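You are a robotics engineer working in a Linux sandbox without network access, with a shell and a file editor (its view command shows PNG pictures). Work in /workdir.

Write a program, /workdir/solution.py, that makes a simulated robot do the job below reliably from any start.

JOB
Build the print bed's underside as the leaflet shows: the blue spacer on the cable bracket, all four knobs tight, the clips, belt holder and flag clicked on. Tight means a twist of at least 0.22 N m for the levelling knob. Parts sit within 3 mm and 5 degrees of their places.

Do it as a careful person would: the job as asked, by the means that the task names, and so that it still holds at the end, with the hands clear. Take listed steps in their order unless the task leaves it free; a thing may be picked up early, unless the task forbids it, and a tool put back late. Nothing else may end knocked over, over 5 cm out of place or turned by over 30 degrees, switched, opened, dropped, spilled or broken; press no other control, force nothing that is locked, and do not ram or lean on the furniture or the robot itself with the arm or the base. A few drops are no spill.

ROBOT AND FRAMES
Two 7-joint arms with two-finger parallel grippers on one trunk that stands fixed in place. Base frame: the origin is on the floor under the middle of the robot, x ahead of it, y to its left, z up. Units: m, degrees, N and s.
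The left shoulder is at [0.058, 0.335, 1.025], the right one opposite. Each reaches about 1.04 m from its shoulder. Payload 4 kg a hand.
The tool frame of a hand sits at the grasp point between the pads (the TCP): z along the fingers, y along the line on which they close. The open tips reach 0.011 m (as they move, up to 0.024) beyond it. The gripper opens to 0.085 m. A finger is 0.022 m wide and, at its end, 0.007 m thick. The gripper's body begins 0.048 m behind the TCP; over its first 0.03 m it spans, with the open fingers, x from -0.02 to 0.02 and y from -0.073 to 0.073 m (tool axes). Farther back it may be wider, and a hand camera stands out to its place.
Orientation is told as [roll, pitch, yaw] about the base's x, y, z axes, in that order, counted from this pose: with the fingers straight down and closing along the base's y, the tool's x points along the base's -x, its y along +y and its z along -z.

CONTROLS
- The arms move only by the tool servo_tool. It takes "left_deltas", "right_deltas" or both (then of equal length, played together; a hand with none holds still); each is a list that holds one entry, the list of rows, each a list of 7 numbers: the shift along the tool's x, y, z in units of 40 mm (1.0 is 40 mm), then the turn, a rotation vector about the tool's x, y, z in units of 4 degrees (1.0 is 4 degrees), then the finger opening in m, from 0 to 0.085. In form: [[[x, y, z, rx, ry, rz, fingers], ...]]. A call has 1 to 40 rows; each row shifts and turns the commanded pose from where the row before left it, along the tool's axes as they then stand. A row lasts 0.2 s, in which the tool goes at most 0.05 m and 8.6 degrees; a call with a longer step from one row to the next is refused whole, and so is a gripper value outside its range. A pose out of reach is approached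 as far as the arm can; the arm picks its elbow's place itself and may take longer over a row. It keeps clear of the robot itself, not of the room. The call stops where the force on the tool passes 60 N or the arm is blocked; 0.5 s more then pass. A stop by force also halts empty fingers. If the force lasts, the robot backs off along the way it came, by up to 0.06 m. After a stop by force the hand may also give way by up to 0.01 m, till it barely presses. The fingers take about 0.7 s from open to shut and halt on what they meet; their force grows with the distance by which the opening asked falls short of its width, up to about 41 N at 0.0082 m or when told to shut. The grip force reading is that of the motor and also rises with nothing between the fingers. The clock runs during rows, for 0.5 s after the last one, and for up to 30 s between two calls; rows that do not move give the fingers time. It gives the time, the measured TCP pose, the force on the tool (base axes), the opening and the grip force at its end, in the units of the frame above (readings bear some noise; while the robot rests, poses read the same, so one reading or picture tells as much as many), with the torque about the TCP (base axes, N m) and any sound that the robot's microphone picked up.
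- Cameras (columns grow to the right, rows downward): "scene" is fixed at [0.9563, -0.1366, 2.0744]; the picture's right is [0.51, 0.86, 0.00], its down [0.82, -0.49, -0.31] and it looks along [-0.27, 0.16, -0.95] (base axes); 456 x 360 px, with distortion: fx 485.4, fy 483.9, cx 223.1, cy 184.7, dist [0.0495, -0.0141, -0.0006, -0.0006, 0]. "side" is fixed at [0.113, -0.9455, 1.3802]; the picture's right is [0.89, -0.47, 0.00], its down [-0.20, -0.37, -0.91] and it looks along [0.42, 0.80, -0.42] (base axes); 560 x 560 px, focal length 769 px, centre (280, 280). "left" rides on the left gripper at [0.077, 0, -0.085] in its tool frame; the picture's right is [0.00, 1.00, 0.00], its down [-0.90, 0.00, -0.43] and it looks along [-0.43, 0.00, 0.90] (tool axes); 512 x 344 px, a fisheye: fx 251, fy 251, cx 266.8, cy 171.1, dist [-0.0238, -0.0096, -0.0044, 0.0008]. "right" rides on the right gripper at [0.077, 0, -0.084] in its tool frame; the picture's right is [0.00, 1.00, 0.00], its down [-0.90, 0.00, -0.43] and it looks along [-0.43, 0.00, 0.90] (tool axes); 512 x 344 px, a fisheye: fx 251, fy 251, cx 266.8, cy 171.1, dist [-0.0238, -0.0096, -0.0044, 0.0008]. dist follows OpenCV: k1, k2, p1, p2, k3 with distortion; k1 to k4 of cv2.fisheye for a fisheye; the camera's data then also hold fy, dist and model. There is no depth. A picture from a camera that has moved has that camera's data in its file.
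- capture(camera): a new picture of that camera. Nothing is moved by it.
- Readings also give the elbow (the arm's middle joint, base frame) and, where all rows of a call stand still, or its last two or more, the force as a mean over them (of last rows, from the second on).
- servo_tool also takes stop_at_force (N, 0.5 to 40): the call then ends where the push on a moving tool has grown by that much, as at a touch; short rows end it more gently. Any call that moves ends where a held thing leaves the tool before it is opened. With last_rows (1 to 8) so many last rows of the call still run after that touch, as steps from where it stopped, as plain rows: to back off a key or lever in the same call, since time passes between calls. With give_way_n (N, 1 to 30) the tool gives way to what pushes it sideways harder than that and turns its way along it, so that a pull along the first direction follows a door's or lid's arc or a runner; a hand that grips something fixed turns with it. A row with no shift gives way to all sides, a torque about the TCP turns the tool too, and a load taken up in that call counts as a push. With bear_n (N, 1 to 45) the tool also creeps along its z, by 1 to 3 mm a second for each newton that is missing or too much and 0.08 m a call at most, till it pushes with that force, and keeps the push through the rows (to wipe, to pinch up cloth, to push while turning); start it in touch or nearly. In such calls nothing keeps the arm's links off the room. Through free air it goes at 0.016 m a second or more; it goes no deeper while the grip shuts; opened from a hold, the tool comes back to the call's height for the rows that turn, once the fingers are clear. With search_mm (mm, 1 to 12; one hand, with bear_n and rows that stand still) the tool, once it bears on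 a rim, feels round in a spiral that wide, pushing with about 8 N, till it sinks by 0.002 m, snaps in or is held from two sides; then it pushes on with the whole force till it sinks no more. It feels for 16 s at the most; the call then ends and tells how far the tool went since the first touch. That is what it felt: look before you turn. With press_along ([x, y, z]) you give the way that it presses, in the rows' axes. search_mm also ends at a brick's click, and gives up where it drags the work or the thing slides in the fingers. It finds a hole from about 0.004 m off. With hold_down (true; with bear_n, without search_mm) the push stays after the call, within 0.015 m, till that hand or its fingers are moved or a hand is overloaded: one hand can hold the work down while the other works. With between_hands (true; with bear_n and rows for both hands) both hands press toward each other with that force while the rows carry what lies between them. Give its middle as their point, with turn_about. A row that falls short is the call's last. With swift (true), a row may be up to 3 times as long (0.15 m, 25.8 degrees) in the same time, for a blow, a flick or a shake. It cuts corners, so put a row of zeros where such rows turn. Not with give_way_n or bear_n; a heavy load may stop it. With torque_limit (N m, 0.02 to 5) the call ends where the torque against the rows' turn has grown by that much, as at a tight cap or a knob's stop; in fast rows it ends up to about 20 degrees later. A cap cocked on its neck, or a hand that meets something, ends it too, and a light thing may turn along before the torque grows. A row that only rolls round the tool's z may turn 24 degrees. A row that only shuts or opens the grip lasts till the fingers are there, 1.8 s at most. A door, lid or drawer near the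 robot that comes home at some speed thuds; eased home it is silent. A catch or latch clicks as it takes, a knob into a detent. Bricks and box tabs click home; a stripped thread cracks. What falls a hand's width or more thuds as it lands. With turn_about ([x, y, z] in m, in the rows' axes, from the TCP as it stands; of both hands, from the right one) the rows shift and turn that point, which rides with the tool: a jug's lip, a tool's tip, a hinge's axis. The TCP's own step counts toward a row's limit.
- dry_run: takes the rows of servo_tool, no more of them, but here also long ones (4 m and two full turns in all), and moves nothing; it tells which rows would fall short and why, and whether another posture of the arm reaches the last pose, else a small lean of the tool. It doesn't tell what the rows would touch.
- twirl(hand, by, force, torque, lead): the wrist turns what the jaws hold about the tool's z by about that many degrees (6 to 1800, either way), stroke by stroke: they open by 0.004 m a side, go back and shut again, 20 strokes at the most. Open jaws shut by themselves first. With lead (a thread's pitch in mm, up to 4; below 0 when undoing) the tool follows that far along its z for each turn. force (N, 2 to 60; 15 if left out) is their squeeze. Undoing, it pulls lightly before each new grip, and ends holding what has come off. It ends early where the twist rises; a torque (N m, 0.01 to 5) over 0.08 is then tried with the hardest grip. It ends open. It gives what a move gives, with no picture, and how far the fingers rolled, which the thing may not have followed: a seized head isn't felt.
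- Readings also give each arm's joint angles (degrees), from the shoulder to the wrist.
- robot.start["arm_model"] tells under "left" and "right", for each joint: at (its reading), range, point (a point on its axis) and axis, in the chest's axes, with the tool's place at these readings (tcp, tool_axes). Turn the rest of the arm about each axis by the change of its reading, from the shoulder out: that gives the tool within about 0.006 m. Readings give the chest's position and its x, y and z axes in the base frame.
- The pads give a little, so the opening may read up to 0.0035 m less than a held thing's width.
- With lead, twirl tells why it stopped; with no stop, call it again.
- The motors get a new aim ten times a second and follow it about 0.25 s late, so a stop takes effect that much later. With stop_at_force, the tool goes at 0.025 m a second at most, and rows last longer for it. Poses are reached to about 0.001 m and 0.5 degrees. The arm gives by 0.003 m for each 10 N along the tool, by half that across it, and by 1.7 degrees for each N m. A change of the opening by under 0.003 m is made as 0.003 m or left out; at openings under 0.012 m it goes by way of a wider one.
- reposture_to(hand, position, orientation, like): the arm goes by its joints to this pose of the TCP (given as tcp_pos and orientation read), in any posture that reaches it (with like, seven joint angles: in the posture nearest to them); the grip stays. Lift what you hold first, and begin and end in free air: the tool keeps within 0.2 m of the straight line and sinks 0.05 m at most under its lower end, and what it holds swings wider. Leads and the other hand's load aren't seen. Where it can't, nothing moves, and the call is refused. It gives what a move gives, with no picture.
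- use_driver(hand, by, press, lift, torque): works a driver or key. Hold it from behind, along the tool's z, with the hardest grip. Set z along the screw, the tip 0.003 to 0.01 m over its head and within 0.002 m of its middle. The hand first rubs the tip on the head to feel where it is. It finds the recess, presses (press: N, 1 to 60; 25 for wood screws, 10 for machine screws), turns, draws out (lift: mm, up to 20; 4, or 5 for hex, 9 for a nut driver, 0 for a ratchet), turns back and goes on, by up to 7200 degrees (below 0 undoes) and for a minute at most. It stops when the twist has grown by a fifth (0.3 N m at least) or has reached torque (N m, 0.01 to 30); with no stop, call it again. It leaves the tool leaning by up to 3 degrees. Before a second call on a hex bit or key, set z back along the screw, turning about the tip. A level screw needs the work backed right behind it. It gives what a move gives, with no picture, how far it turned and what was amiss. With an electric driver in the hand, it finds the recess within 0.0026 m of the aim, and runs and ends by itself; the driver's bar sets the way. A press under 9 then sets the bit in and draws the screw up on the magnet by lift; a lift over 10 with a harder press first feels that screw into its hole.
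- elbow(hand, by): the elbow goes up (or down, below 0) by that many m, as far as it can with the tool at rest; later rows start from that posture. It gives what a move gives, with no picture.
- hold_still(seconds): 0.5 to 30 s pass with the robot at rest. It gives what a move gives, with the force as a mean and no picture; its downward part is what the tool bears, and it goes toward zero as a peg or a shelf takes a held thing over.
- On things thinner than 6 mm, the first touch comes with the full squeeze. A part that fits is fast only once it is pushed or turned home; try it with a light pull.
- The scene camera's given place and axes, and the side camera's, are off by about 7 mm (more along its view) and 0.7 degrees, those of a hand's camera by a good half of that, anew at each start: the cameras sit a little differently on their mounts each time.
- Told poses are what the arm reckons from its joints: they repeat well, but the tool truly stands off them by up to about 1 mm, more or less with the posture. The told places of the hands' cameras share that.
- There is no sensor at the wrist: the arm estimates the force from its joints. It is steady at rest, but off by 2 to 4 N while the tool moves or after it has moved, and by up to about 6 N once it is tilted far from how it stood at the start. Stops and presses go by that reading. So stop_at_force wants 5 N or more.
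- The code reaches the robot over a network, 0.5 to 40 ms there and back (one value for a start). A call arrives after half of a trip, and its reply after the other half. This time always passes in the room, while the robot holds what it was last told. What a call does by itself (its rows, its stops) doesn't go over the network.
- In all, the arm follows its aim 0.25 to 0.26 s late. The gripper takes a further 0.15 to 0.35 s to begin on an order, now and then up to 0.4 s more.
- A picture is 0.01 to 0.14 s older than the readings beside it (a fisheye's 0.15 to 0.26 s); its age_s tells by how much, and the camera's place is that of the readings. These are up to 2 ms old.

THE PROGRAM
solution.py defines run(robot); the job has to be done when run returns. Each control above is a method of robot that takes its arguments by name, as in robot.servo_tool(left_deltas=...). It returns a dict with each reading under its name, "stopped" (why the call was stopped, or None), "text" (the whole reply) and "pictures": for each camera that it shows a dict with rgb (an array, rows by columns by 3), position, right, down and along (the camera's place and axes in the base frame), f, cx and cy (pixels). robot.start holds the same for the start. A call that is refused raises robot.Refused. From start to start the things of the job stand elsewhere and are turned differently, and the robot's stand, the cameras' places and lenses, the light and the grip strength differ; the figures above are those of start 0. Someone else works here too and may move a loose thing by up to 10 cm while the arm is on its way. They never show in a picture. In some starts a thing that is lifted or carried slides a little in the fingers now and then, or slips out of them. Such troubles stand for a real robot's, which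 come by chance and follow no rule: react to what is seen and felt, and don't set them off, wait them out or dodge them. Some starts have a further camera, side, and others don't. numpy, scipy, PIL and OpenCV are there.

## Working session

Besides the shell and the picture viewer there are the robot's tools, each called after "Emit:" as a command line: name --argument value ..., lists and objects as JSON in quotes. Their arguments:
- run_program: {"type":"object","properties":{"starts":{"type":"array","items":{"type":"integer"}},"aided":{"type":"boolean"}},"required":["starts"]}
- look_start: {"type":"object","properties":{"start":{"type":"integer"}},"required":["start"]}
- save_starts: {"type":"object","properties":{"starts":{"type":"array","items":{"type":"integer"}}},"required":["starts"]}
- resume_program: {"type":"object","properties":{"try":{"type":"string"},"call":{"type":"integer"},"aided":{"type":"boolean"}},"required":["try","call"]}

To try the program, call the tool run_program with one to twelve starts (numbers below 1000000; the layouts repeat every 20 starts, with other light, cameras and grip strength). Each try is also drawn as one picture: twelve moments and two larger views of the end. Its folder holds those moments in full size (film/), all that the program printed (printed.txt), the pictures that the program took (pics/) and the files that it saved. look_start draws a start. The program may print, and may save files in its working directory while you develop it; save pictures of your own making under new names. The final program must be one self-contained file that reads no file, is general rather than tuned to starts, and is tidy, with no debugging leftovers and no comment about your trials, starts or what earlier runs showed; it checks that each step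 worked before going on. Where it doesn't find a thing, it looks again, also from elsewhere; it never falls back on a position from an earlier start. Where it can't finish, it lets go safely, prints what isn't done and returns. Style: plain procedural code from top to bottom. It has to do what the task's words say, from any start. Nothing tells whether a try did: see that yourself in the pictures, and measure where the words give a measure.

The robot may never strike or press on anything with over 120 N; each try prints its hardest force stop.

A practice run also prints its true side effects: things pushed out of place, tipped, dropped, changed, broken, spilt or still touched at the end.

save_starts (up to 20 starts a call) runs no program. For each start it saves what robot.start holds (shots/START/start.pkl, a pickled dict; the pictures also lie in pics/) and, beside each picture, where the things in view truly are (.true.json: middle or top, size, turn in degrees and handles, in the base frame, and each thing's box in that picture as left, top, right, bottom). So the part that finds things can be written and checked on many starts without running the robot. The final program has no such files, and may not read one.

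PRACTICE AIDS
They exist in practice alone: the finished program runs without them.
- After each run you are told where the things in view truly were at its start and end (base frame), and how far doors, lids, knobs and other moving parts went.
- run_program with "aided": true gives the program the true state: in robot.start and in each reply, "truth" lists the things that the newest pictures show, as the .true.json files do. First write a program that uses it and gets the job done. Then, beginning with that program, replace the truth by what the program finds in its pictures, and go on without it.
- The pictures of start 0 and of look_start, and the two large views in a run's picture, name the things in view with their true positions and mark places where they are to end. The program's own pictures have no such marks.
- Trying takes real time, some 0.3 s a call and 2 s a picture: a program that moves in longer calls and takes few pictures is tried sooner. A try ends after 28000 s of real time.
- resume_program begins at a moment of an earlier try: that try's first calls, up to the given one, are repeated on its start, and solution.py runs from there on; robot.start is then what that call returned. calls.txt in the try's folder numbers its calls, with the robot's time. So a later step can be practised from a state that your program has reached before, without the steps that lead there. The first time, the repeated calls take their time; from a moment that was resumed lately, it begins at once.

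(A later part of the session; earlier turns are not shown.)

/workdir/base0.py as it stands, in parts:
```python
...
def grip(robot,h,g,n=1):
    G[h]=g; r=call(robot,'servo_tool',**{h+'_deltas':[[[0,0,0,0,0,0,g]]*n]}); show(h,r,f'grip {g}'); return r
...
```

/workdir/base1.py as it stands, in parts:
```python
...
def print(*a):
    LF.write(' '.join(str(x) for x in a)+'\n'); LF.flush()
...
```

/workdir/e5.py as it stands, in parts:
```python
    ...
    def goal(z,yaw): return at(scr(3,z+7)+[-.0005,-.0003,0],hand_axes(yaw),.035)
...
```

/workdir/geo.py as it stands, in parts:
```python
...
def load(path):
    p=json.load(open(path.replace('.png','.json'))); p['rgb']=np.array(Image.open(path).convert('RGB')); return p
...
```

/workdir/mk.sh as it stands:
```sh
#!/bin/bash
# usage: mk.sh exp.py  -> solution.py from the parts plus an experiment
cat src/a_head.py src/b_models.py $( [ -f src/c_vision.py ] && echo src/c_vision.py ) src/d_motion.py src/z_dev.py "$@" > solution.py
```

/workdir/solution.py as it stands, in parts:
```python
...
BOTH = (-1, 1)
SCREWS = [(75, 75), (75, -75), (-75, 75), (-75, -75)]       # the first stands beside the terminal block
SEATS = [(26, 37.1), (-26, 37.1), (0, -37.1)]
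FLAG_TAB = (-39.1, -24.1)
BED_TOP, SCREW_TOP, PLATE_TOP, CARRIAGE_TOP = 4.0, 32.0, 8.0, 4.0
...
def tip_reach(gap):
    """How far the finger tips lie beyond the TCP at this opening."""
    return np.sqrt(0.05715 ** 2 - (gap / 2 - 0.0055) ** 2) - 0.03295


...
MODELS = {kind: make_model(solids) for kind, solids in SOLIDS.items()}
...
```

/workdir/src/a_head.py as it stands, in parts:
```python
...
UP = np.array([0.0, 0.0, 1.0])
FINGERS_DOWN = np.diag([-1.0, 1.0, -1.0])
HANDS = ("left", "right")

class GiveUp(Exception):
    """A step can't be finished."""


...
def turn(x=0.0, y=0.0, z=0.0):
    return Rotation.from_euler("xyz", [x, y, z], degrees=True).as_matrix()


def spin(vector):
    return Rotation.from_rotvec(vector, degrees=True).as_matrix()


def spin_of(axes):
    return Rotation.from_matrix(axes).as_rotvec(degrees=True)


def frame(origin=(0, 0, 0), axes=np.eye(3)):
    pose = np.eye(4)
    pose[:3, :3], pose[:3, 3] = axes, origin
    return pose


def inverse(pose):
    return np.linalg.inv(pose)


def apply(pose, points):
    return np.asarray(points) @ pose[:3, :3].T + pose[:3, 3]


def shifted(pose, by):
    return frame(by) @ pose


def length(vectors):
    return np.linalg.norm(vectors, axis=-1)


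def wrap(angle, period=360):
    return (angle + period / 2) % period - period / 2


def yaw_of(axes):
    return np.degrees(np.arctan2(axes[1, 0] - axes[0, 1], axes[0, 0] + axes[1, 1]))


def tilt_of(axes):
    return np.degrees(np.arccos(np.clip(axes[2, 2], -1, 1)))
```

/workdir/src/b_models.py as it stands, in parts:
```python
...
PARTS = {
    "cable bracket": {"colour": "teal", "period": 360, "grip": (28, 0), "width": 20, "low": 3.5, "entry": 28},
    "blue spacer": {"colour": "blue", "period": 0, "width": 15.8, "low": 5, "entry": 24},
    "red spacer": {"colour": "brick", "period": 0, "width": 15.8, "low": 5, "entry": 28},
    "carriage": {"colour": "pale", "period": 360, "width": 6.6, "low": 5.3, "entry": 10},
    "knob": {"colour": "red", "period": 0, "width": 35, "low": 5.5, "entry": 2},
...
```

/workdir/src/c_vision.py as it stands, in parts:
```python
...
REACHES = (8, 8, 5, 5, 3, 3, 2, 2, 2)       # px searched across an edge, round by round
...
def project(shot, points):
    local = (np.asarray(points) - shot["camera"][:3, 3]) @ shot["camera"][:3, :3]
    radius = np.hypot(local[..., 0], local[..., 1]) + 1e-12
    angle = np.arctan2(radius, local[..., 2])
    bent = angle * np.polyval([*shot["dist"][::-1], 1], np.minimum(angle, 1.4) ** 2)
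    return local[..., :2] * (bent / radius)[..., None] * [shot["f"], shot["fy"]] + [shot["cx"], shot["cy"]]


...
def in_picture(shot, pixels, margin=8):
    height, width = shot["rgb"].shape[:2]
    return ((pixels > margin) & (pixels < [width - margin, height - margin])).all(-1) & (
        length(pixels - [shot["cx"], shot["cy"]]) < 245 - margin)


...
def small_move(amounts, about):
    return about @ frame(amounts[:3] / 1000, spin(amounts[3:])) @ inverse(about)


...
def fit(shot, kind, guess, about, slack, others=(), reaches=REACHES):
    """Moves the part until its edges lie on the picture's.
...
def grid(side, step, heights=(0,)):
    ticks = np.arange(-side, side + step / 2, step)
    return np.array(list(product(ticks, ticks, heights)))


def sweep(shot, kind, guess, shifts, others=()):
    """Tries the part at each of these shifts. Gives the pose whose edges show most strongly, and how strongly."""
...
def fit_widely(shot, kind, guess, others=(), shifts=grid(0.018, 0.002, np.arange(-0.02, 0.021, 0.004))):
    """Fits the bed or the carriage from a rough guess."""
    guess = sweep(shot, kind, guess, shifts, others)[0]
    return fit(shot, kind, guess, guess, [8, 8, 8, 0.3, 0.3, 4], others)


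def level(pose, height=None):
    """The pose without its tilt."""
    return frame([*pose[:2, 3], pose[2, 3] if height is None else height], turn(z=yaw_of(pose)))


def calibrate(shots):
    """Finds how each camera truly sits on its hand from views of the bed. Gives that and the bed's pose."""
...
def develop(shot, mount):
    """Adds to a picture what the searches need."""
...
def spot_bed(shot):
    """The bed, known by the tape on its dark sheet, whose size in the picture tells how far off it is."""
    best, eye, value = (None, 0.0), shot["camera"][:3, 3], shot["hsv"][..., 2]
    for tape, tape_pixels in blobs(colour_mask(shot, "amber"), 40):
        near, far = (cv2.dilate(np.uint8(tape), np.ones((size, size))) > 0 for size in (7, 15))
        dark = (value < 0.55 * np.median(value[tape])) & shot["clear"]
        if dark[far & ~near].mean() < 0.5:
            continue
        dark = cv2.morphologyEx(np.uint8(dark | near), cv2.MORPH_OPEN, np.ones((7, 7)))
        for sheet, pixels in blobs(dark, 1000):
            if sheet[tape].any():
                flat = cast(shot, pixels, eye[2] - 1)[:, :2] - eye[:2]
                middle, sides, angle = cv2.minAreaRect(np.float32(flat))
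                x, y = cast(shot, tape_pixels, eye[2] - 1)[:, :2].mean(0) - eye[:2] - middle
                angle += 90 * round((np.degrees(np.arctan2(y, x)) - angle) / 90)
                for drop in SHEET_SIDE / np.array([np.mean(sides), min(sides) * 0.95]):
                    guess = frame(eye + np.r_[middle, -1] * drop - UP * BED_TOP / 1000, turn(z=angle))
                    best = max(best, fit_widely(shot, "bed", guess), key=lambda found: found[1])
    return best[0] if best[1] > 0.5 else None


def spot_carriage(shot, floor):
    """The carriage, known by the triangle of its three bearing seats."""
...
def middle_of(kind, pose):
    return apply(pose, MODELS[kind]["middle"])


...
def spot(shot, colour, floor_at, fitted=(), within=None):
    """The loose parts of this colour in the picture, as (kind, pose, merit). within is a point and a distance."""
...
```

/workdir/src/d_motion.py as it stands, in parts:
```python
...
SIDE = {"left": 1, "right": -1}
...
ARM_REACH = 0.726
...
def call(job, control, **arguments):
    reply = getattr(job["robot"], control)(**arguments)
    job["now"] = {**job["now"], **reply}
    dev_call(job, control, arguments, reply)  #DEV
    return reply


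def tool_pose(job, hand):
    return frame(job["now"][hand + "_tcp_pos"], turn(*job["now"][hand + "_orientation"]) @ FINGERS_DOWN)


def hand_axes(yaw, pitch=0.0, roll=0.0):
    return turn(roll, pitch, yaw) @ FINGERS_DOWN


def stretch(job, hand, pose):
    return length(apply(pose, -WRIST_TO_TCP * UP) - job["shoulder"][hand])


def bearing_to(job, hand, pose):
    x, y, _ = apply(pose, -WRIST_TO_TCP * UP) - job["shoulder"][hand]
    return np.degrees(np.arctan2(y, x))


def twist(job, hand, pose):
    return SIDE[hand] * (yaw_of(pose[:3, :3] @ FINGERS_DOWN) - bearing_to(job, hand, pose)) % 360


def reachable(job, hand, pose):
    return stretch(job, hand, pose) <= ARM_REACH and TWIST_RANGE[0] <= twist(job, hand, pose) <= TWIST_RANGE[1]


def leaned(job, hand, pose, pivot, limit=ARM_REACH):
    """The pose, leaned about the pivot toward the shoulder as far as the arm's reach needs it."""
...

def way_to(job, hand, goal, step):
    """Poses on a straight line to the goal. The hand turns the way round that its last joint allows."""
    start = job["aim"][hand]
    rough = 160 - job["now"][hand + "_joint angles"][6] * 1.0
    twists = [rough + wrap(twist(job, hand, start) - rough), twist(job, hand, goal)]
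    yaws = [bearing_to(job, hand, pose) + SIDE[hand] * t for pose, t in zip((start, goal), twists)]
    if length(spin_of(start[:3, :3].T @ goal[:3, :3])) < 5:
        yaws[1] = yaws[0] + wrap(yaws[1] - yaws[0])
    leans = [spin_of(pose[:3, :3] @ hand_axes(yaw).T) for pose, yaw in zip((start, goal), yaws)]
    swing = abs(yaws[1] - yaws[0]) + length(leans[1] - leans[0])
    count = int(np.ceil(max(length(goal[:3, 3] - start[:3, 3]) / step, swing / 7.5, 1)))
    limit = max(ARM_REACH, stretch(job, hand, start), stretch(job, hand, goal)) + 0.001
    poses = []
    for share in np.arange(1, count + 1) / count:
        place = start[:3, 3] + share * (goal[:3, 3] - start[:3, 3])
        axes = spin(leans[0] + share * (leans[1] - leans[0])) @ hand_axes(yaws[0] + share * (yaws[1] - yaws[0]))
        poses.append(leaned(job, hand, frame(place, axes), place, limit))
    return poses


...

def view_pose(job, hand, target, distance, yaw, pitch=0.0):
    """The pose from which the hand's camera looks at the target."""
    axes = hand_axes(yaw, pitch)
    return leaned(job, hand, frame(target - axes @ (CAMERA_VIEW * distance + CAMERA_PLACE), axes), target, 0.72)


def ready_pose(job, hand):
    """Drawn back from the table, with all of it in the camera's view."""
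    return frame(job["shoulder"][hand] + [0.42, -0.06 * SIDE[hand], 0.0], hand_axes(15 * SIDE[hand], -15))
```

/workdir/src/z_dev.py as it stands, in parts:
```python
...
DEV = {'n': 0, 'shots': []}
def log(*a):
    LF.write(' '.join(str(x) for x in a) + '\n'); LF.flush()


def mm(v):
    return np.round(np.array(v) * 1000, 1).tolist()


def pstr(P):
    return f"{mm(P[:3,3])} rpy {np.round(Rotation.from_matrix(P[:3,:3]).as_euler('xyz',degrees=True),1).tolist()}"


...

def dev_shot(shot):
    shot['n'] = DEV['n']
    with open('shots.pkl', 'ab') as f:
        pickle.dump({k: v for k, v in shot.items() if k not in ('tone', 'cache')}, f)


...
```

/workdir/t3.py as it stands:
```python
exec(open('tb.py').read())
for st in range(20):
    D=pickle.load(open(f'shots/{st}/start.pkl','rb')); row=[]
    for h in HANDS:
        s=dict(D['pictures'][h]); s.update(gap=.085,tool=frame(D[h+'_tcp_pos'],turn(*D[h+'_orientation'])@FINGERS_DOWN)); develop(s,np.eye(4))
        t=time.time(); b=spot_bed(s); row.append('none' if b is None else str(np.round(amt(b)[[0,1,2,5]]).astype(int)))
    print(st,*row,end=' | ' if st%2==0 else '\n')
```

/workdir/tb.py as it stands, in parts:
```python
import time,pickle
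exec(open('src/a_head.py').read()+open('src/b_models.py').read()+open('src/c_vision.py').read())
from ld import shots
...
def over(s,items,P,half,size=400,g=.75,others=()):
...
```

```bash
cd /workdir
python - <<'EOF'
s=open('src/a_head.py').read()
s=s.replace('''class GiveUp(Exception):
    """A step can't be finished."""
''','''class Setback(Exception):
    """Something went wrong with a part, and it has to be looked for and taken anew."""


class GiveUp(Exception):
    """A step can't be finished."""
''')
s=s.replace('''def length(vectors)''','''def raised(pose, by):
    return shifted(pose, UP * by)


def length(vectors)''')
open('src/a_head.py','w').write(s)
s=open('src/d_motion.py').read()
a=s.index('def way_to'); b=s.index('def view_pose')
s=s[:a]+'''def way_between(job, hand, start, goal, step):
    """Poses on a straight line to the goal. The hand turns the way round that its last joint allows."""
    rough = 160 - job["now"][hand + "_joint angles"][6]
    twists = [rough + wrap(twist(job, hand, start) - rough), twist(job, hand, goal)]
    yaws = [bearing_to(job, hand, pose) + SIDE[hand] * t for pose, t in zip((start, goal), twists)]
    if length(spin_of(start[:3, :3].T @ goal[:3, :3])) < 15:
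        yaws[1] = yaws[0] + wrap(yaws[1] - yaws[0])
    leans = [spin_of(pose[:3, :3] @ hand_axes(yaw).T) for pose, yaw in zip((start, goal), yaws)]
    swing = np.hypot(yaws[1] - yaws[0], length(leans[1] - leans[0]))
    count = int(np.ceil(max(length(goal[:3, 3] - start[:3, 3]) / step, swing / 7.8, 1)))
    limit = max(ARM_REACH, stretch(job, hand, start), stretch(job, hand, goal)) + 0.001
    poses = []
    for share in np.arange(1, count + 1) / count:
        place = start[:3, 3] + share * (goal[:3, 3] - start[:3, 3])
        axes = spin(leans[0] + share * (leans[1] - leans[0])) @ hand_axes(yaws[0] + share * (yaws[1] - yaws[0]))
        poses.append(leaned(job, hand, frame(place, axes), place, limit))
    return poses


def rows_through(poses, start, opening):
    rows = []
    for last, pose in zip([start, *poses], poses):
        change = inverse(last) @ pose
        shift, turning = change[:3, 3], spin_of(change[:3, :3])
        only_rolls = length(shift) < 1e-6 and length(turning[:2]) < 1e-3
        count = int(max(length(shift) / 0.049, length(turning) / (23.9 if only_rolls else 8.5))) + 1
        for k in range(count):
            row = np.r_[spin(turning * k / count).T @ shift / 0.04, turning / 4] / count
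            rows.append([*row.round(5).tolist(), opening])
    return rows


def play(job, hand, poses, **options):
    """Runs the hand through these poses. Returns why it was stopped, or None.

    The rows go on from the commanded pose, which isn't told. job["aim"] keeps track of it.
    """
    rows, aim = rows_through(poses, job["aim"][hand], job["opening"][hand]), poses[-1]
    for first in range(0, len(rows), 40):
        reply = call(job, "servo_tool", **{hand + "_deltas": [rows[first:first + 40]]}, **options)
        if reply["stopped"]:
            break
    reached = tool_pose(job, hand)
    miss = inverse(aim) @ reached
    shift, turning = miss[:3, 3], spin_of(miss[:3, :3])
    lost_track = reply["stopped"] or "bear_n" in options or length(shift) > 0.003 or length(turning) > 2.5
    job["aim"][hand] = reached if lost_track else aim @ frame(shift * 0.3, spin(turning * 0.3))
    if job["held"] and job["now"][hand + "_finger_gap"] < (PARTS[job["held"][0]]["width"] - 4.6) / 1000:
        raise Setback("it slipped out of the fingers")
    return reply["stopped"]


def move(job, hand, goal, step=0.035, rest=0, **options):
    return play(job, hand, way_between(job, hand, job["aim"][hand], goal, step) + [goal] * rest, **options)


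def set_fingers(job, hand, opening):
    job["opening"][hand] = opening
    play(job, hand, [job["aim"][hand]] * 2)


def travel(job, hand, goal, height, rest=0):
    """Goes up until the TCP is at this height, across and down to the goal."""
    for _ in range(3):
        poses = [job["aim"][hand]]
        if length((goal - poses[0])[:2, 3]) > 0.004 or length(spin_of(goal[:3, :3].T @ poses[0][:3, :3])) > 6:
            rise, fall = height - poses[0][2, 3], height - goal[2, 3]
            if rise > 0:
                top = raised(poses[0], rise)
                poses += way_between(job, hand, poses[0], leaned(job, hand, top, top[:3, 3]), 0.015)
                poses.append(poses[-1])
            if fall > 0:
                top = raised(goal, fall)
                poses += way_between(job, hand, poses[-1], leaned(job, hand, top, top[:3, 3]), 0.04)
                poses.append(poses[-1])
            step = 0.012 if fall > 0 else 0.04
        else:
            step = 0.012
        stopped = play(job, hand, poses[1:] + way_between(job, hand, poses[-1], goal, step) + [goal] * rest)
        if not stopped and length((tool_pose(job, hand) - goal)[:3, 3]) < 0.003:
            return
        if stopped and "left the tool" not in stopped:
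            break
    raise Setback("the hand didn't get where it was to go")


def push(job, hand, force, **options):
    """Presses down with this force. The push leans toward the shoulder, since the loaded arm gives outward."""
    aim = job["aim"][hand]
    inward = (job["shoulder"][hand] - aim[:3, 3]) * [1, 1, 0]
    way = inward / length(inward) * (0 if options else 0.27) - UP
    along = aim[:3, :3].T @ way / length(way)
    return play(job, hand, [aim] * (3 if options else 6), bear_n=force, press_along=along.tolist(), **options)


'''+s[b:]
s=s.replace('''    job["now"] = {**job["now"], **reply}
''','''    job["now"] = {**job["now"], **reply}
    job["heard"] += str(reply.get("heard", ""))
''')
open('src/d_motion.py','w').write(s)
EOF
cat > src/e_job.py <<'EOF'


# ---------------------------------------------------------------- finding things

def look(job, hand):
    shot = dict(call(job, "capture", camera=hand)["pictures"][hand])
    shot.update(hand=hand, tool=tool_pose(job, hand), gap=job["now"][hand + "_finger_gap"])
    develop(shot, job["mount"][hand])
    dev_shot(shot, job)  #DEV
    return shot


def at_mm(x, y, z):
    return frame(np.array([x, y, z]) / 1000)


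def base_pose(job, base):
    return job["bed"] @ BASES[base]


def assembly(job):
    return [(kind, job["bed"] @ place) for kind, place in job["fitted"]]


def all_things(job):
    return [("bed", job["bed"]), *assembly(job), *((kind, pose) for kind, pose, _ in job["loose"])]


def highest(job):
    return max(apply(pose, MODELS[kind]["corners"])[:, 2].max() for kind, pose in all_things(job))


def floor_at(job, point):
    """The height of what a loose part at this point lies on."""
    board = job["bed"][2, 3]
    if point is None:
        return board
    x, y, _ = abs(apply(inverse(job["bed"]), point)) * 1000
    if x < 48 and y < 56 and any(kind == "carriage" for kind, _ in job["fitted"]):
        return board + (CARRIAGE_HEIGHT + 4) / 1000
    return board + BED_TOP / 1000 * (max(x, y) < 90)


def go_free(job, hand, goal, rest=3):
    """Takes the empty hand to a pose, above everything, once the other arm is out of the way."""
    if job["working"] not in (hand, None):
        park(job)
    job["working"] = hand
    travel(job, hand, goal, highest(job) + 0.042 if job["bed"] is not None else 0.0, rest)


def park(job):
    hand = job["working"]
    if hand:
        go_free(job, hand, ready_pose(job, hand), 0)
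        job["working"] = None


def look_at(job, hand, point, distance, turned=30, pitch=-5):
    """A picture of the point, with the camera turned that far from the line to the shoulder."""
    x, y, _ = point - job["shoulder"][hand]
    go_free(job, hand, view_pose(job, hand, point, distance, np.degrees(np.arctan2(y, x)) + SIDE[hand] * turned, pitch))
    return look(job, hand)


def nearer_hand(job, point):
    return min(HANDS, key=lambda hand: length(point - job["shoulder"][hand]) - 0.06 * (hand == job["working"]))


def first_sight_of_bed(job):
    for shift in ([0, 0, 0], [0.08, -0.12, 0.04], [-0.08, 0, 0.1], [0.05, 0.15, 0.05]):
        shots = []
        for hand in HANDS:
            travel(job, hand, shifted(ready_pose(job, hand), np.array(shift) * [1, SIDE[hand], 1]), 0.0, 3)
        for hand in HANDS:
            shot = look(job, hand)
            shot["bed"], shot["support"] = spot_bed(shot)
            shots += [shot] * (shot["support"] > 0.55)
        if shots:
            job["bed"] = level(max(shots, key=lambda shot: shot["support"])["bed"])
            for hand in HANDS if any(shift) else ():
                travel(job, hand, ready_pose(job, hand), 0.0)
            return shots
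    raise GiveUp("the bed can't be seen")


def calibrate_cameras(job):
    """Looks at the bed from three sides with each hand."""
    shots = first_sight_of_bed(job)
    for hand in HANDS[::-1]:
        good = 0
        for turned, pitch in ((190, 25), (110, 12), (30, -10), (70, -5), (150, 20), (230, 15)):
            shot = look_at(job, hand, job["bed"][:3, 3], 0.24, turned, pitch)
            shot["bed"], support = fit_widely(shot, "bed", job["bed"])
            if support < 0.5:
                shot["bed"], support = spot_bed(shot)
            log('calib', hand, round(support, 2))  #DEV
            if support >= 0.5:
                job["bed"], good = level(shot["bed"]), good + 1
                shots.append(shot)
            if good == 3:
                break
        else:
            raise GiveUp("the bed can't be seen well enough")
    job["mount"], job["bed"] = calibrate(shots)
    log('mounts', *[pstr(job["mount"][h]) for h in HANDS], 'bed', pstr(job["bed"]))  #DEV


def follow(job, shot, base, others=()):
    """Measures the bed or the carriage anew, since the board under them slides easily. None if it isn't there."""
    guess, others = base_pose(job, base), [thing for thing in assembly(job) if thing[0] != base] + list(others)
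    slack = [3, 3, 0.4, 0.05, 0.05, 0.6]
    starts = [guess, sweep(shot, base, guess, grid(0.016, 0.001), others)[0]]
    pose, support = max((fit(shot, base, start, start, slack, others, REACHES[2:]) for start in starts),
                        key=lambda found: found[1])
    log('   follow', base, round(support, 2), pstr(pose))  #DEV
    if support < 0.35:
        return None
    job["bed"] = level(pose @ inverse(BASES[base]), job["bed"][2, 3])
    return pose


def find_bed_again(job):
    """Looks at the whole bed, wherever it is now. Gives that picture."""
    for turned, distance in ((30, 0.26), (100, 0.3), (170, 0.33)):
        shot = look_at(job, nearer_hand(job, job["bed"][:3, 3]), job["bed"][:3, 3], distance, turned)
        if follow(job, shot, "bed") is not None:
            return shot
        if any(kind == "carriage" for kind, _ in job["fitted"]):
            found = [pose for _, pose, _ in spot_carriage(shot, job["bed"][2, 3] + 0.01)]
        else:
            found = [pose for pose, support in [spot_bed(shot)] if support > 0.5]
        if found:
            job["bed"] = level(found[0], job["bed"][2, 3])
            return shot
    raise GiveUp("the bed can't be seen any more")


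def note_loose(job, shot, point, radius):
    """Brings the list of loose parts around this point up to date."""
    placed = [kind for kind, _ in job["fitted"]]
    wanted = [kind for kind in PARTS if placed.count(kind) < [step[0] for step in STEPS].count(kind)]

    def near(kind, pose):
        return length((middle_of(kind, pose) - point)[:2]) < radius

    def in_sight(kind, pose):
        pixels = project(shot, apply(pose, MODELS[kind]["corners"]))
        return in_picture(shot, pixels).all() and shot["clear"][tuple(np.int32(pixels).T[::-1])].all()

    carriages = [thing for thing in job["loose"] if thing[0] == "carriage"]
    found = []
    if "carriage" in wanted and (not carriages or near(*carriages[0][:2])):
        found = spot_carriage(shot, job["bed"][2, 3])
    screens = assembly(job) + [thing[:2] for thing in found or carriages]
    for colour in dict.fromkeys(PARTS[kind]["colour"] for kind in wanted):
        found += spot(shot, colour, lambda at: floor_at(job, at), screens, (point, radius))
    found = [(kind, pose, merit - 0.2 * (kind != "carriage" and not in_sight(kind, pose)))
             for kind, pose, merit in found if kind in wanted]
    kept = [thing for thing in job["loose"] if not (near(*thing[:2]) and in_sight(*thing[:2]))]
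    job["loose"] = []
    for kind, pose, merit in sorted(found + [(k, p, m - 0.1 * near(k, p)) for k, p, m in kept], key=lambda t: -t[2]):
        twins = [other for other in job["loose"] if length(middle_of(kind, pose) - middle_of(*other[:2])) < 0.012
                 or kind == other[0] == "carriage"]
        if merit > 0.3 and not twins:
            job["loose"].append((kind, pose, merit))
    log('   seen', [(k, mm(p[:3, 3]), round(yaw_of(p)), round(tilt_of(p)), round(m, 2)) for k, p, m in found if radius > 0.1 or length((middle_of(k, p) - point)[:2]) < 0.03])  #DEV
    return found


def search_for(job, kind):
    """Looks over the table from more and more places until a part of this kind is in sight."""
    bed = job["bed"][:3, 3]
    side = SIDE[job["working"] or "left"]
    places = [(0, 0.24 * side), (0, -0.24 * side), (0, 0), (0.08, 0.15), (-0.08, 0.15), (-0.08, -0.15), (0.08, -0.15),
              (0, -0.38), (0, 0.38)]
    views = [(bed + [x, y, 0], turned) for turned in (30, 130) for x, y in places]
    if job["last seen"] is not None:
        views = [(job["last seen"], 30), (job["last seen"], 130)] + views
    for point, turned in views:
        if any(thing[0] == kind and thing[2] > 0.5 for thing in job["loose"]):
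            break
        shot = look_at(job, nearer_hand(job, point), point, 0.29, turned, -5 if turned < 90 else 5)
        follow(job, shot, "bed")
        note_loose(job, shot, point, 0.2)
    found = sorted((thing for thing in job["loose"] if thing[0] == kind), key=lambda thing: -thing[2])
    if not found:
        raise GiveUp(f"no {kind} can be found")
    return [pose for _, pose, merit in found if merit > found[0][2] - 0.15]


# ---------------------------------------------------------------- choosing a grip

def grip_on(kind, pose, yaw, pitch, roll=0.0):
    """The pose of the tool that holds the upright part, turned and leaned so against it."""
    part = PARTS[kind]
    height = part["low"] + 11 * abs(np.sin(np.radians(pitch))) + part["width"] * abs(np.sin(np.radians(roll)))
    axes = hand_axes(yaw, pitch, roll)
    tips = np.r_[part.get("grip", (0, 0)), height] / 1000
    return pose @ frame(tips - axes[:, 2] * tip_reach(part["width"] / 1000), axes)


def grip_yaws(kind):
    return np.arange(0, 360, 180 if PARTS[kind]["period"] else 15) + PARTS[kind].get("across", 0)


def clearance(tool, opening, things):
    """How far the fingers stay from these things."""
    half, tip = opening * 500, tip_reach(opening) * 1000
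    points = apply(tool, np.array([(x, side * (half + out * thick), tip - back) for x in (-11, -5.5, 0, 5.5, 11)
                                   for back, thick in ((0, 7.5), (8, 11), (16, 15), (32, 17))
                                   for out in (0, 0.5, 1) for side in BOTH]) / 1000)
    least = 0.02
    for kind, pose in things:
        if length(middle_of(kind, pose) - tool[:3, 3]) < 0.085 + length(np.ptp(MODELS[kind]["corners"], axis=0)) / 2:
            local = apply(inverse(pose), points)
            least = min(least, *((local @ solid["normals"].T - solid["offsets"]).max(1).min()
                                 for solid in MODELS[kind]["solids"]))
    return least


def crowding(tool, opening, things):
    return max(0.0, 0.004 - clearance(tool, opening, things)) * 8000


def neighbours(job, kind, pose):
    return [thing for thing in all_things(job) if length(middle_of(*thing) - middle_of(kind, pose)) > 0.004]


def plan_grip(job, kind, pose, goal, hands=HANDS):
    """Picks the hand and the grip that reach both the part and its place with the least lean and the most room."""
    part, things, best = PARTS[kind], neighbours(job, kind, pose), {"cost": np.inf}
    width, pose = part["width"] / 1000, level(pose)
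    leans = product(range(-16, 37, 4), (0, -5, 5, -10, 10, -15, 15) if kind == "cable bracket" else (0,))
    options = [(abs(pitch) * (1.8 if pitch < 0 else 1) + 2 * abs(roll) + 6 * (hand != job["working"]), hand, pitch, roll)
               for pitch, roll in leans for hand in hands]
    for cost, hand, pitch, roll in sorted(options):
        if cost > best["cost"]:
            break
        now = twist(job, hand, job["aim"][hand])
        takes = {yaw: grip_on(kind, pose, yaw, pitch, roll) for yaw in grip_yaws(kind)}
        takes = {yaw: tool for yaw, tool in takes.items() if reachable(job, hand, raised(tool, 0.015))}
        puts = {yaw: grip_on(kind, goal, yaw, pitch) for yaw in grip_yaws(kind)}
        puts = {yaw: tool for yaw, tool in puts.items()
                if reachable(job, hand, raised(tool, part["entry"] / 1000 + HOVER))}
        if not takes or len(puts) < (7 if kind == "knob" else 1):
            continue
        take_cost = {yaw: crowding(tool, width + OPEN_BY, things) + 0.02 * abs(twist(job, hand, tool) - now)
                     for yaw, tool in takes.items()}
        put_cost = {yaw: crowding(tool, width + RELEASE_BY, things) + 0.02 * abs(twist(job, hand, tool) - 180)
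                    for yaw, tool in puts.items()}
        for take, put in product(takes, puts):
            total = cost + take_cost[take] + put_cost[put]
            total += 0.01 * abs(twist(job, hand, takes[take]) - twist(job, hand, puts[put]))
            if total < best["cost"] and (take == put or part["period"] < 360):
                best = {"cost": total, "hand": hand, "pose": pose, "take": takes[take], "pitch": pitch,
                        "square": grip_on(kind, pose, take, pitch), "held": inverse(puts[put]) @ goal}
    return best


# ---------------------------------------------------------------- taking a part

def close_in(job, kind, goal):
    """Finds a part and measures it from just above. Gives the plan for its grip."""
    for _ in range(8):
        plan = min((plan_grip(job, kind, pose, goal) for pose in search_for(job, kind)), key=lambda plan: plan["cost"])
        if "hand" not in plan:
            raise GiveUp(f"the {kind} lies out of reach")
        hand, expected = plan["hand"], middle_of(kind, plan["pose"])
        above = raised(plan["take"], 0.1 if kind == "carriage" else 0.055)
        job["opening"][hand] = 0.085 if kind == "carriage" else PARTS[kind]["width"] / 1000 + OPEN_BY
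        go_free(job, hand, leaned(job, hand, above, above[:3, 3]))
        found = [thing for thing in note_loose(job, look(job, hand), expected, 0.09)
                 if thing[0] == kind and thing[2] > 0.5 and length(middle_of(kind, thing[1]) - expected) < 0.015]
        if not found:
            job["last seen"] = expected
            job["loose"] = [thing for thing in job["loose"] if length(middle_of(*thing[:2]) - expected) > 0.015]
            continue
        pose = max(found, key=lambda thing: thing[2])[1]
        if tilt_of(pose) > 10:
            raise GiveUp(f"the {kind} has tipped over")
        plan = plan_grip(job, kind, pose, goal, [hand])
        if "hand" in plan:
            return plan
    raise GiveUp(f"the {kind} can't be made out")


def take(job, kind, plan):
    """Grips the part and notes how it sits in the hand."""
    hand, width = plan["hand"], PARTS[kind]["width"] / 1000
    job["opening"][hand], job["last seen"] = width + OPEN_BY, middle_of(kind, plan["pose"])
    above = raised(plan["take"], 0.028)
    travel(job, hand, leaned(job, hand, above, above[:3, 3], ARM_REACH + 0.003), job["aim"][hand][2, 3])
    for _ in range(2):
        if not move(job, hand, plan["take"], 0.005, 1, stop_at_force=10):
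            break
    job["loose"] = [thing for thing in job["loose"] if length(middle_of(*thing[:2]) - job["last seen"]) > 0.012]
    if length((tool_pose(job, hand) - plan["take"])[:3, 3]) > 0.0025:
        raise Setback("the fingers met something on the way down")
    set_fingers(job, hand, 0.0)
    if not -0.0042 < job["now"][hand + "_finger_gap"] - width < 0.0025:
        raise Setback("the fingers didn't get hold of it")
    miss = plan["square"][:3, :3].T @ (tool_pose(job, hand) - plan["take"])[:3, 3] * [1, 0, 1]
    job["held"] = (kind, shifted(plan["held"], -miss))


def carry(job, hand, goal, rest=3):
    kind, held = job["held"]
    below = job["aim"][hand][2, 3] - apply(job["aim"][hand] @ held, MODELS[kind]["corners"])[:, 2].min()
    travel(job, hand, goal, highest(job) + 0.009 + below, rest)


def let_go(job, hand):
    """Opens the fingers a little and lifts them clear."""
    job["held"] = None
    set_fingers(job, hand, min(0.085, job["now"][hand + "_finger_gap"] + RELEASE_BY + 0.002))


def free_spot(job, hand, kind):
    """A place on the board, within easy reach, that is as far as can be from everything else."""
    marks = np.vstack([apply(pose, MODELS[other]["points"]) for other, pose in all_things(job)])[:, :2]
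    spots = [apply(job["bed"], [x, y, 0]) for x in np.arange(-0.06, 0.09, 0.02) for y in np.arange(-0.3, 0.31, 0.02)
             if abs(y) > 0.13]
    return max(spots, key=lambda spot: min(length(marks - spot[:2]).min(), 0.05)
               - max(0.0, length(spot - job["shoulder"][hand]) - 0.72) - 0.02 * length(spot - job["aim"][hand][:3, 3]))


def put_aside(job, hand):
    """Sets the held part down on the board."""
    kind, held = job["held"]
    pose = job["taken from"]
    tool = min((pose @ frame(axes=turn(z=yaw)) @ inverse(held) for yaw in symmetries(kind)),
               key=lambda tool: stretch(job, hand, tool) + (not reachable(job, hand, tool)))
    above = raised(tool, 0.012)
    carry(job, hand, leaned(job, hand, above, above[:3, 3]), 0)
    move(job, hand, raised(job["aim"][hand], -0.015), 0.004, stop_at_force=8)
    let_go(job, hand)
    job["loose"].append((kind, pose, 0.7))


# ---------------------------------------------------------------- fitting a part

def symmetries(kind):
    return range(0, 360, PARTS[kind]["period"] or 15)


def measure_held(job, shot):
    """Measures how the part sits in the fingers, in which it may have slid."""
    kind, held = job["held"]
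    guess, tool = shot["tool"] @ held, shot["tool"]
    about = frame(apply(tool, UP * 0.018), turn(z=yaw_of(tool[:3, :3] @ FINGERS_DOWN)))
    pose, support = fit(shot, kind, guess, about, [1, 1, 0.4, 0.3, 0.8, 0.5], reaches=REACHES[2:])
    log('   held', round(support, 2), pstr(inverse(about) @ pose @ inverse(guess) @ about))  #DEV
    if support < 0.45 or abs(apply(inverse(about), pose[:3, 3]) - apply(inverse(about), guess[:3, 3]))[0] > 0.0015:
        for tip, drop in product((0, -10, 10), (0.0, 0.004, 0.008)):
            start = raised(small_move(np.array([0, 0, 0, 0, tip, 0.0]), about) @ guess, -drop)
            other, share = fit(shot, kind, start, about, [2, 1, 3, 0.5, 6, 1])
            if share > support + 0.03:
                pose, support = other, share
        log('   held slid', round(support, 2), pstr(inverse(about) @ pose @ inverse(guess) @ about))  #DEV
    if support < 0.3:
        raise Setback("it doesn't sit in the fingers as it should")
    job["held"] = (kind, inverse(tool) @ pose)


def line_up(job, hand, base, place):
    """Brings the held part over its place and looks. Gives the pose of the tool with which the part is home."""
    kind = job["held"][0]
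    height = PARTS[kind]["entry"] / 1000 + HOVER
    for _ in range(3):
        home = base_pose(job, base) @ place @ inverse(job["held"][1])
        carry(job, hand, raised(home, height))
        shot = look(job, hand)
        measure_held(job, shot)
        pose = follow(job, shot, base, [(kind, shot["tool"] @ job["held"][1])])
        if pose is None:
            raise Setback("the bed isn't where it was")
        before, home = home, pose @ place @ inverse(job["held"][1])
        if stretch(job, hand, raised(home, height)) > ARM_REACH + 0.006:
            raise Setback("the hand doesn't reach its place with this grip")
        if length((home - before)[:3, 3]) < 0.004:
            break
    return home


def height_over(job, hand, home):
    return (tool_pose(job, hand) - home)[2, 3]


def feel_in(job, hand, home):
    """Lowers the held part into its place, feeling round for it if it meets a rim. Tells whether it is in."""
    entry = PARTS[job["held"][0]]["entry"] / 1000
    deep = min(entry / 2, 0.008)
    move(job, hand, raised(home, entry + 0.002), 0.003, 1)
    miss = (tool_pose(job, hand) - home)[:3, 3] * [1, 1, 0]
    aim = shifted(home, -0.5 * miss)
    move(job, hand, raised(aim, entry + 0.001), 0.003)
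    for force in (7, 11):
        move(job, hand, raised(aim, -0.002), 0.004, stop_at_force=force)
        log('   down', force, 'off', mm((tool_pose(job, hand) - home)[:3, 3]), 'entry', mm(entry))  #DEV
        if height_over(job, hand, home) < min(deep, 0.002):
            return True
    if height_over(job, hand, home) > deep:
        push(job, hand, 9, search_mm=2.5)
        log('   searched off', mm((tool_pose(job, hand) - home)[:3, 3]))  #DEV
    return height_over(job, hand, home) < deep and length((tool_pose(job, hand) - home)[:2, 3]) < 0.005


def insert(job, hand, base, place):
    """Gets the held part into its place. Gives the pose of the tool there."""
    for _ in range(3):
        home = line_up(job, hand, base, place)
        if feel_in(job, hand, home):
            return home
        kind, held = job["held"]
        early = height_over(job, hand, home) - PARTS[kind]["entry"] / 1000
        if 0.001 < early < 0.008:
            job["held"] = (kind, shifted(held, -early * home[2, :3]))
        move(job, hand, raised(job["aim"][hand], PARTS[kind]["entry"] / 1000 + HOVER - height_over(job, hand, home)),
             0.008)
    raise Setback("it doesn't go into its place")


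def click_home(job, hand):
    """Presses harder and harder until the snap is heard."""
    for force in (16, 24, 32, 40, 45):
        if "snap" in job["heard"] or "click" in job["heard"]:
            break
        push(job, hand, force)
    return "snap" in job["heard"] or "click" in job["heard"]


def plan_stroke(job, hand, knob, pitches):
    """The lean and the first and last yaw of the longest clockwise stroke that the arm can make round the knob."""
    x, y, _ = knob[:3, 3] - job["shoulder"][hand]
    yaws = np.sort(np.degrees(np.arctan2(y, x)) + SIDE[hand] * np.arange(40, 281, 4))[::-1]
    strokes = []
    for pitch in pitches:
        run = []
        for yaw in yaws:
            run = run + [yaw] if reachable(job, hand, grip_on("knob", knob, yaw, pitch)) else []
            if run:
                first = run[max(0, len(run) - 49)]
                strokes.append((first - yaw - 1.2 * pitch, pitch, first, yaw))
    return max(strokes)[1:]


def arc(knob, pitch, first, last, step):
    count = int(np.ceil(abs(last - first) / (step if pitch == 0 else 8.4))) or 1
    return [grip_on("knob", knob, yaw, pitch) for yaw in np.linspace(first, last, count + 1)[1:]]


def turn_stroke(job, hand, knob, pitch, yaw, last):
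    """Turns the gripped knob clockwise to the stroke's end or until it is tight. Gives the yaw and which it was."""
    readings = 0
    while yaw - last > 3:
        if job["now"][hand + "_torque"][2] > SNUG:
            play(job, hand, arc(knob, pitch, yaw, max(last, yaw - 8), 4))
        else:
            play(job, hand, arc(knob, pitch, yaw, last, 12), torque_limit=0.35)
        yaw += wrap(yaw_of(tool_pose(job, hand)[:3, :3] @ FINGERS_DOWN) - yaw + 100) - 100
        if "crack" in job["heard"]:
            raise GiveUp("a knob's thread has stripped")
        readings += job["now"][hand + "_torque"][2] > TIGHT
        if readings == 2:
            return yaw, True
    return yaw, False


def screw_down(job, hand, home, pitch):
    """Turns the knob, which sits on the tip of its screw, stroke by stroke until it is tight."""
    start = frame((home @ job["held"][1])[:3, 3])
    _, first, last = plan_stroke(job, hand, start, [pitch])
    yaw = last + (yaw_of(home[:3, :3] @ FINGERS_DOWN) - last + 60) % 360 - 60
    play(job, hand, arc(start, pitch, yaw, first, 12))
    turned, knob, job["held"] = 0.0, start, None
    while turned < 3400:
        yaw, tight = turn_stroke(job, hand, knob, pitch, first, last)
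        turned += first - yaw
        set_fingers(job, hand, 0.035 + RELEASE_BY)
        if tight:
            log('   tight after', round(turned))  #DEV
            return turned > 1200
        knob = raised(start, -min(turned / 360 * THREAD_PITCH, (KNOB_ON_TIP - KNOB_DOWN) / 1000))
        before, (pitch, first, last) = pitch, plan_stroke(job, hand, start, range(0, 33, 4))
        if pitch != before:
            move(job, hand, grip_on("knob", knob, first, pitch))
        else:
            lower = [] if pitch else [grip_on("knob", knob, yaw, pitch)]
            play(job, hand, lower + arc(knob, pitch, yaw, first, 23))
        set_fingers(job, hand, 0.0)
        if not 0.03 < job["now"][hand + "_finger_gap"] < 0.038:
            raise Setback("the knob isn't on its screw")
    return False


def sits_right(job, shot, kind, base, place):
    """Tells whether the picture shows the part in its place."""
    pose = follow(job, shot, base, [(kind, base_pose(job, base) @ place)])
    if pose is None:
        return False
    expected = pose @ place
    others = [thing for thing in assembly(job) if length(thing[1][:3, 3] - expected[:3, 3]) > 0.003 or thing[0] != kind]
    found, support = fit(shot, kind, expected, expected, [1, 1, 1, 0.5, 0.5, 3], others, REACHES[2:])
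    off = inverse(expected) @ found
    log('   check', kind, round(support, 2), pstr(off))  #DEV
    return support > 0.35 and length(off[:3, 3]) < 0.002 and (abs(yaw_of(off)) < 3.5 or not PARTS[kind]["period"])


def fit_part(job, kind, base, place):
    """Takes one part, puts it in its place and checks that it sits there."""
    rest = place @ at_mm(0, 0, KNOB_ON_TIP - KNOB_DOWN) if kind == "knob" else place
    plan = close_in(job, kind, base_pose(job, base) @ rest)
    hand, job["taken from"] = plan["hand"], plan["pose"]
    log('  plan', hand, 'pitch', plan["pitch"], 'cost', round(plan["cost"], 1), 'take', pstr(plan["take"]))  #DEV
    take(job, kind, plan)
    job["heard"] = ""
    home = insert(job, hand, base, rest)
    job["last seen"] = home[:3, 3] * [1, 1, 0] + UP * job["bed"][2, 3]
    if kind == "knob":
        fast = screw_down(job, hand, home, plan["pitch"])
    else:
        fast = not PARTS[kind].get("clicks") or click_home(job, hand)
        log('   home off', mm((tool_pose(job, hand) - home)[:3, 3]), job["heard"])  #DEV
        if PARTS[kind].get("clicks"):
            move(job, hand, raised(job["aim"][hand], 0.003), 0.002)
        let_go(job, hand)
    above = raised(job["aim"][hand], 0.09 if kind == "carriage" else 0.05)
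    move(job, hand, leaned(job, hand, above, above[:3, 3]), 0.012, 3)
    if not sits_right(job, look(job, hand), kind, base, place):
        raise Setback("it doesn't sit in its place")
    if not fast:
        raise Setback("it isn't fast")
    job["fitted"].append((kind, BASES[base] @ place))


def back_off(job):
    """After a setback: frees the working hand, without dropping what it still holds."""
    hand = job["working"]
    if hand is None:
        return
    if job["held"] and job["now"][hand + "_finger_gap"] > 0.002:
        try:
            put_aside(job, hand)
        except Setback:
            pass
    if job["held"]:
        job["last seen"] = tool_pose(job, hand)[:3, 3] * [1, 1, 0] + UP * job["bed"][2, 3]
    if job["opening"][hand] == 0:
        let_go(job, hand)
    job["held"] = None


def do_step(job, kind, base, place):
    job["last seen"] = None
    for _ in range(6):
        try:
            return fit_part(job, kind, base, place)
        except Setback as trouble:
            print(f"{kind}: {trouble}; trying again")
            log('  SETBACK', trouble)  #DEV
            back_off(job)
            dev_truth(job, kind)  #DEV
            if "bed" in str(trouble):
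                find_bed_again(job)
    raise GiveUp(f"the {kind} couldn't be fitted")


HOVER = 0.005                       # a held part is measured this far above where it can first touch
OPEN_BY, RELEASE_BY = 0.018, 0.009  # how much wider than a part the fingers are to take it and to let it go
CARRIAGE_HEIGHT, KNOB_ON_TIP, KNOB_DOWN = 22.0, 31.0, 26.0
THREAD_PITCH = 0.0007
SNUG, TIGHT = 0.28, 0.48            # N m as read, which can be 0.2 more than the knob's twist
BASES = {"bed": np.eye(4), "carriage": at_mm(0, 0, CARRIAGE_HEIGHT)}
STEPS = [
    ("cable bracket", "bed", at_mm(*SCREWS[0], 0)),
    ("blue spacer", "bed", at_mm(*SCREWS[0], 8)),
    *[("red spacer", "bed", at_mm(*screw, BED_TOP)) for screw in SCREWS[1:]],
    ("carriage", "bed", BASES["carriage"]),
    *[("knob", "bed", at_mm(*screw, KNOB_DOWN)) for screw in SCREWS],
    *[("bearing", "carriage", at_mm(*seat, 5.5)) for seat in SEATS],
    *[("clip", "carriage", at_mm(*seat, 4)) for seat in SEATS],
    ("flag", "carriage", at_mm(*FLAG_TAB, 4)),
    ("belt holder", "carriage", at_mm(0, 0, 4)),
]


def run(robot):
    start = robot.start
    job = {"robot": robot, "now": start, "heard": "", "working": None, "held": None, "last seen": None,
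           "bed": None, "fitted": [], "loose": [], "mount": dict.fromkeys(HANDS, np.eye(4)),
           "opening": dict.fromkeys(HANDS, 0.085),
           "shoulder": {hand: np.add(start["arm_model"][hand]["point"][1], start["chest position"]) for hand in HANDS}}
    job["aim"] = {hand: tool_pose(job, hand) for hand in HANDS}
    steps = STEPS  #DEV
    try:
        steps = dev_resume(job) or calibrate_cameras(job) or STEPS  #DEV
        for kind, base, place in steps:  #DEV
            log('STEP', len(job["fitted"]), kind, 'call', DEV['n'], 't', job["now"]["time_s"]); dev_save(job)  #DEV
            do_step(job, kind, base, place)  #DEV
        #FINAL calibrate_cameras(job)
        #FINAL for kind, base, place in STEPS:
        #FINAL     do_step(job, kind, base, place)
    except (GiveUp, Setback) as trouble:
        print("Stopped:", trouble)
        log('GAVE UP', trouble)  #DEV
        back_off(job)
    park(job)
    left = [kind for kind, _, _ in STEPS[len(job["fitted"]):]]
    print("Not fitted: " + ", ".join(left) if left else "All parts are fitted.")
EOF
python - <<'EOF'
s=open('src/c_vision.py').read()
s=s.replace("    return best[0] if best[1] > 0.5 else None\n","    return best\n")
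open('src/c_vision.py','w').write(s)
s=open('src/z_dev.py').read()
a=s.index('def dev_shot')
s=s[:a]+'''def dev_shot(shot, job=None):
    shot['n'] = DEV['n']
    log('   shot', DEV['n'], shot['hand'])
    d = {k: v for k, v in shot.items() if k not in ('tone', 'hsv', 'clear', 'rgb')}
    d['png'] = cv2.imencode('.png', shot['rgb'])[1].tobytes()
    if job:
        d['job'] = {k: job.get(k) for k in ('held', 'bed', 'fitted', 'loose', 'mount')}
    with open('shots.pkl', 'ab') as f:
        pickle.dump(d, f)


def dev_truth(job, *names):
    if 'truth' in job['robot'].start:
        r = call(job, 'capture', camera='scene')
        log('    truth', [(t['name'], t['centre'], t['yaw'], t['tilt']) for t in r.get('truth', []) if any(n.split()[-1] in t['name'] for n in names)])


def dev_save(job):
    with open('states.pkl', 'ab') as f:
        pickle.dump((DEV['n'], {k: v for k, v in job.items() if k not in ('robot', 'now')}), f)


RESUME = None


def dev_resume(job):
    if RESUME:
        n, state = pickle.loads(bytes.fromhex(RESUME))
        job.update(state); DEV['n'] = n
        return STEPS[len(job['fitted']):]
'''
open('src/z_dev.py','w').write(s)
EOF
cat > build.py <<'EOF'
"""build.py [final | RUN STEP]"""
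import sys,re,pickle,glob
from ld import shots
src=''.join(open(f).read() for f in sorted(glob.glob('src/[a-y]_*.py')))
if sys.argv[1:]==['final']:
    src=''.join(l.replace('#FINAL ','') for l in src.splitlines(True) if not l.rstrip().endswith('#DEV'))
else:
    src+=open('src/z_dev.py').read()
    if len(sys.argv)>2:
        st=[s for s in shots(f'runs/{sys.argv[1]}/states.pkl') if len(s[1]['fitted'])==int(sys.argv[2])][0]
        src=src.replace('RESUME = None',f'RESUME = "{pickle.dumps(st).hex()}"'); print('resume at call',st[0])
    for f in sys.argv[3:]: src+=open(f).read()
open('solution.py','w').write(src); compile(src,'solution.py','exec'); print(len(src.splitlines()),'lines')
EOF
cat > ld.py <<'EOF'
import pickle,cv2,numpy as np
def shots(path):
    out=[]
    with open(path,'rb') as f:
        while True:
            try: d=pickle.load(f)
            except EOFError: return out
            if isinstance(d,dict) and 'png' in d: d['rgb']=cv2.imdecode(np.frombuffer(d.pop('png'),np.uint8),1)
            out.append(d)
EOF
python build.py && python -m pyflakes solution.py 2>&1 | head
```

```text
1368 lines
python3.13: No module named pyflakes
```

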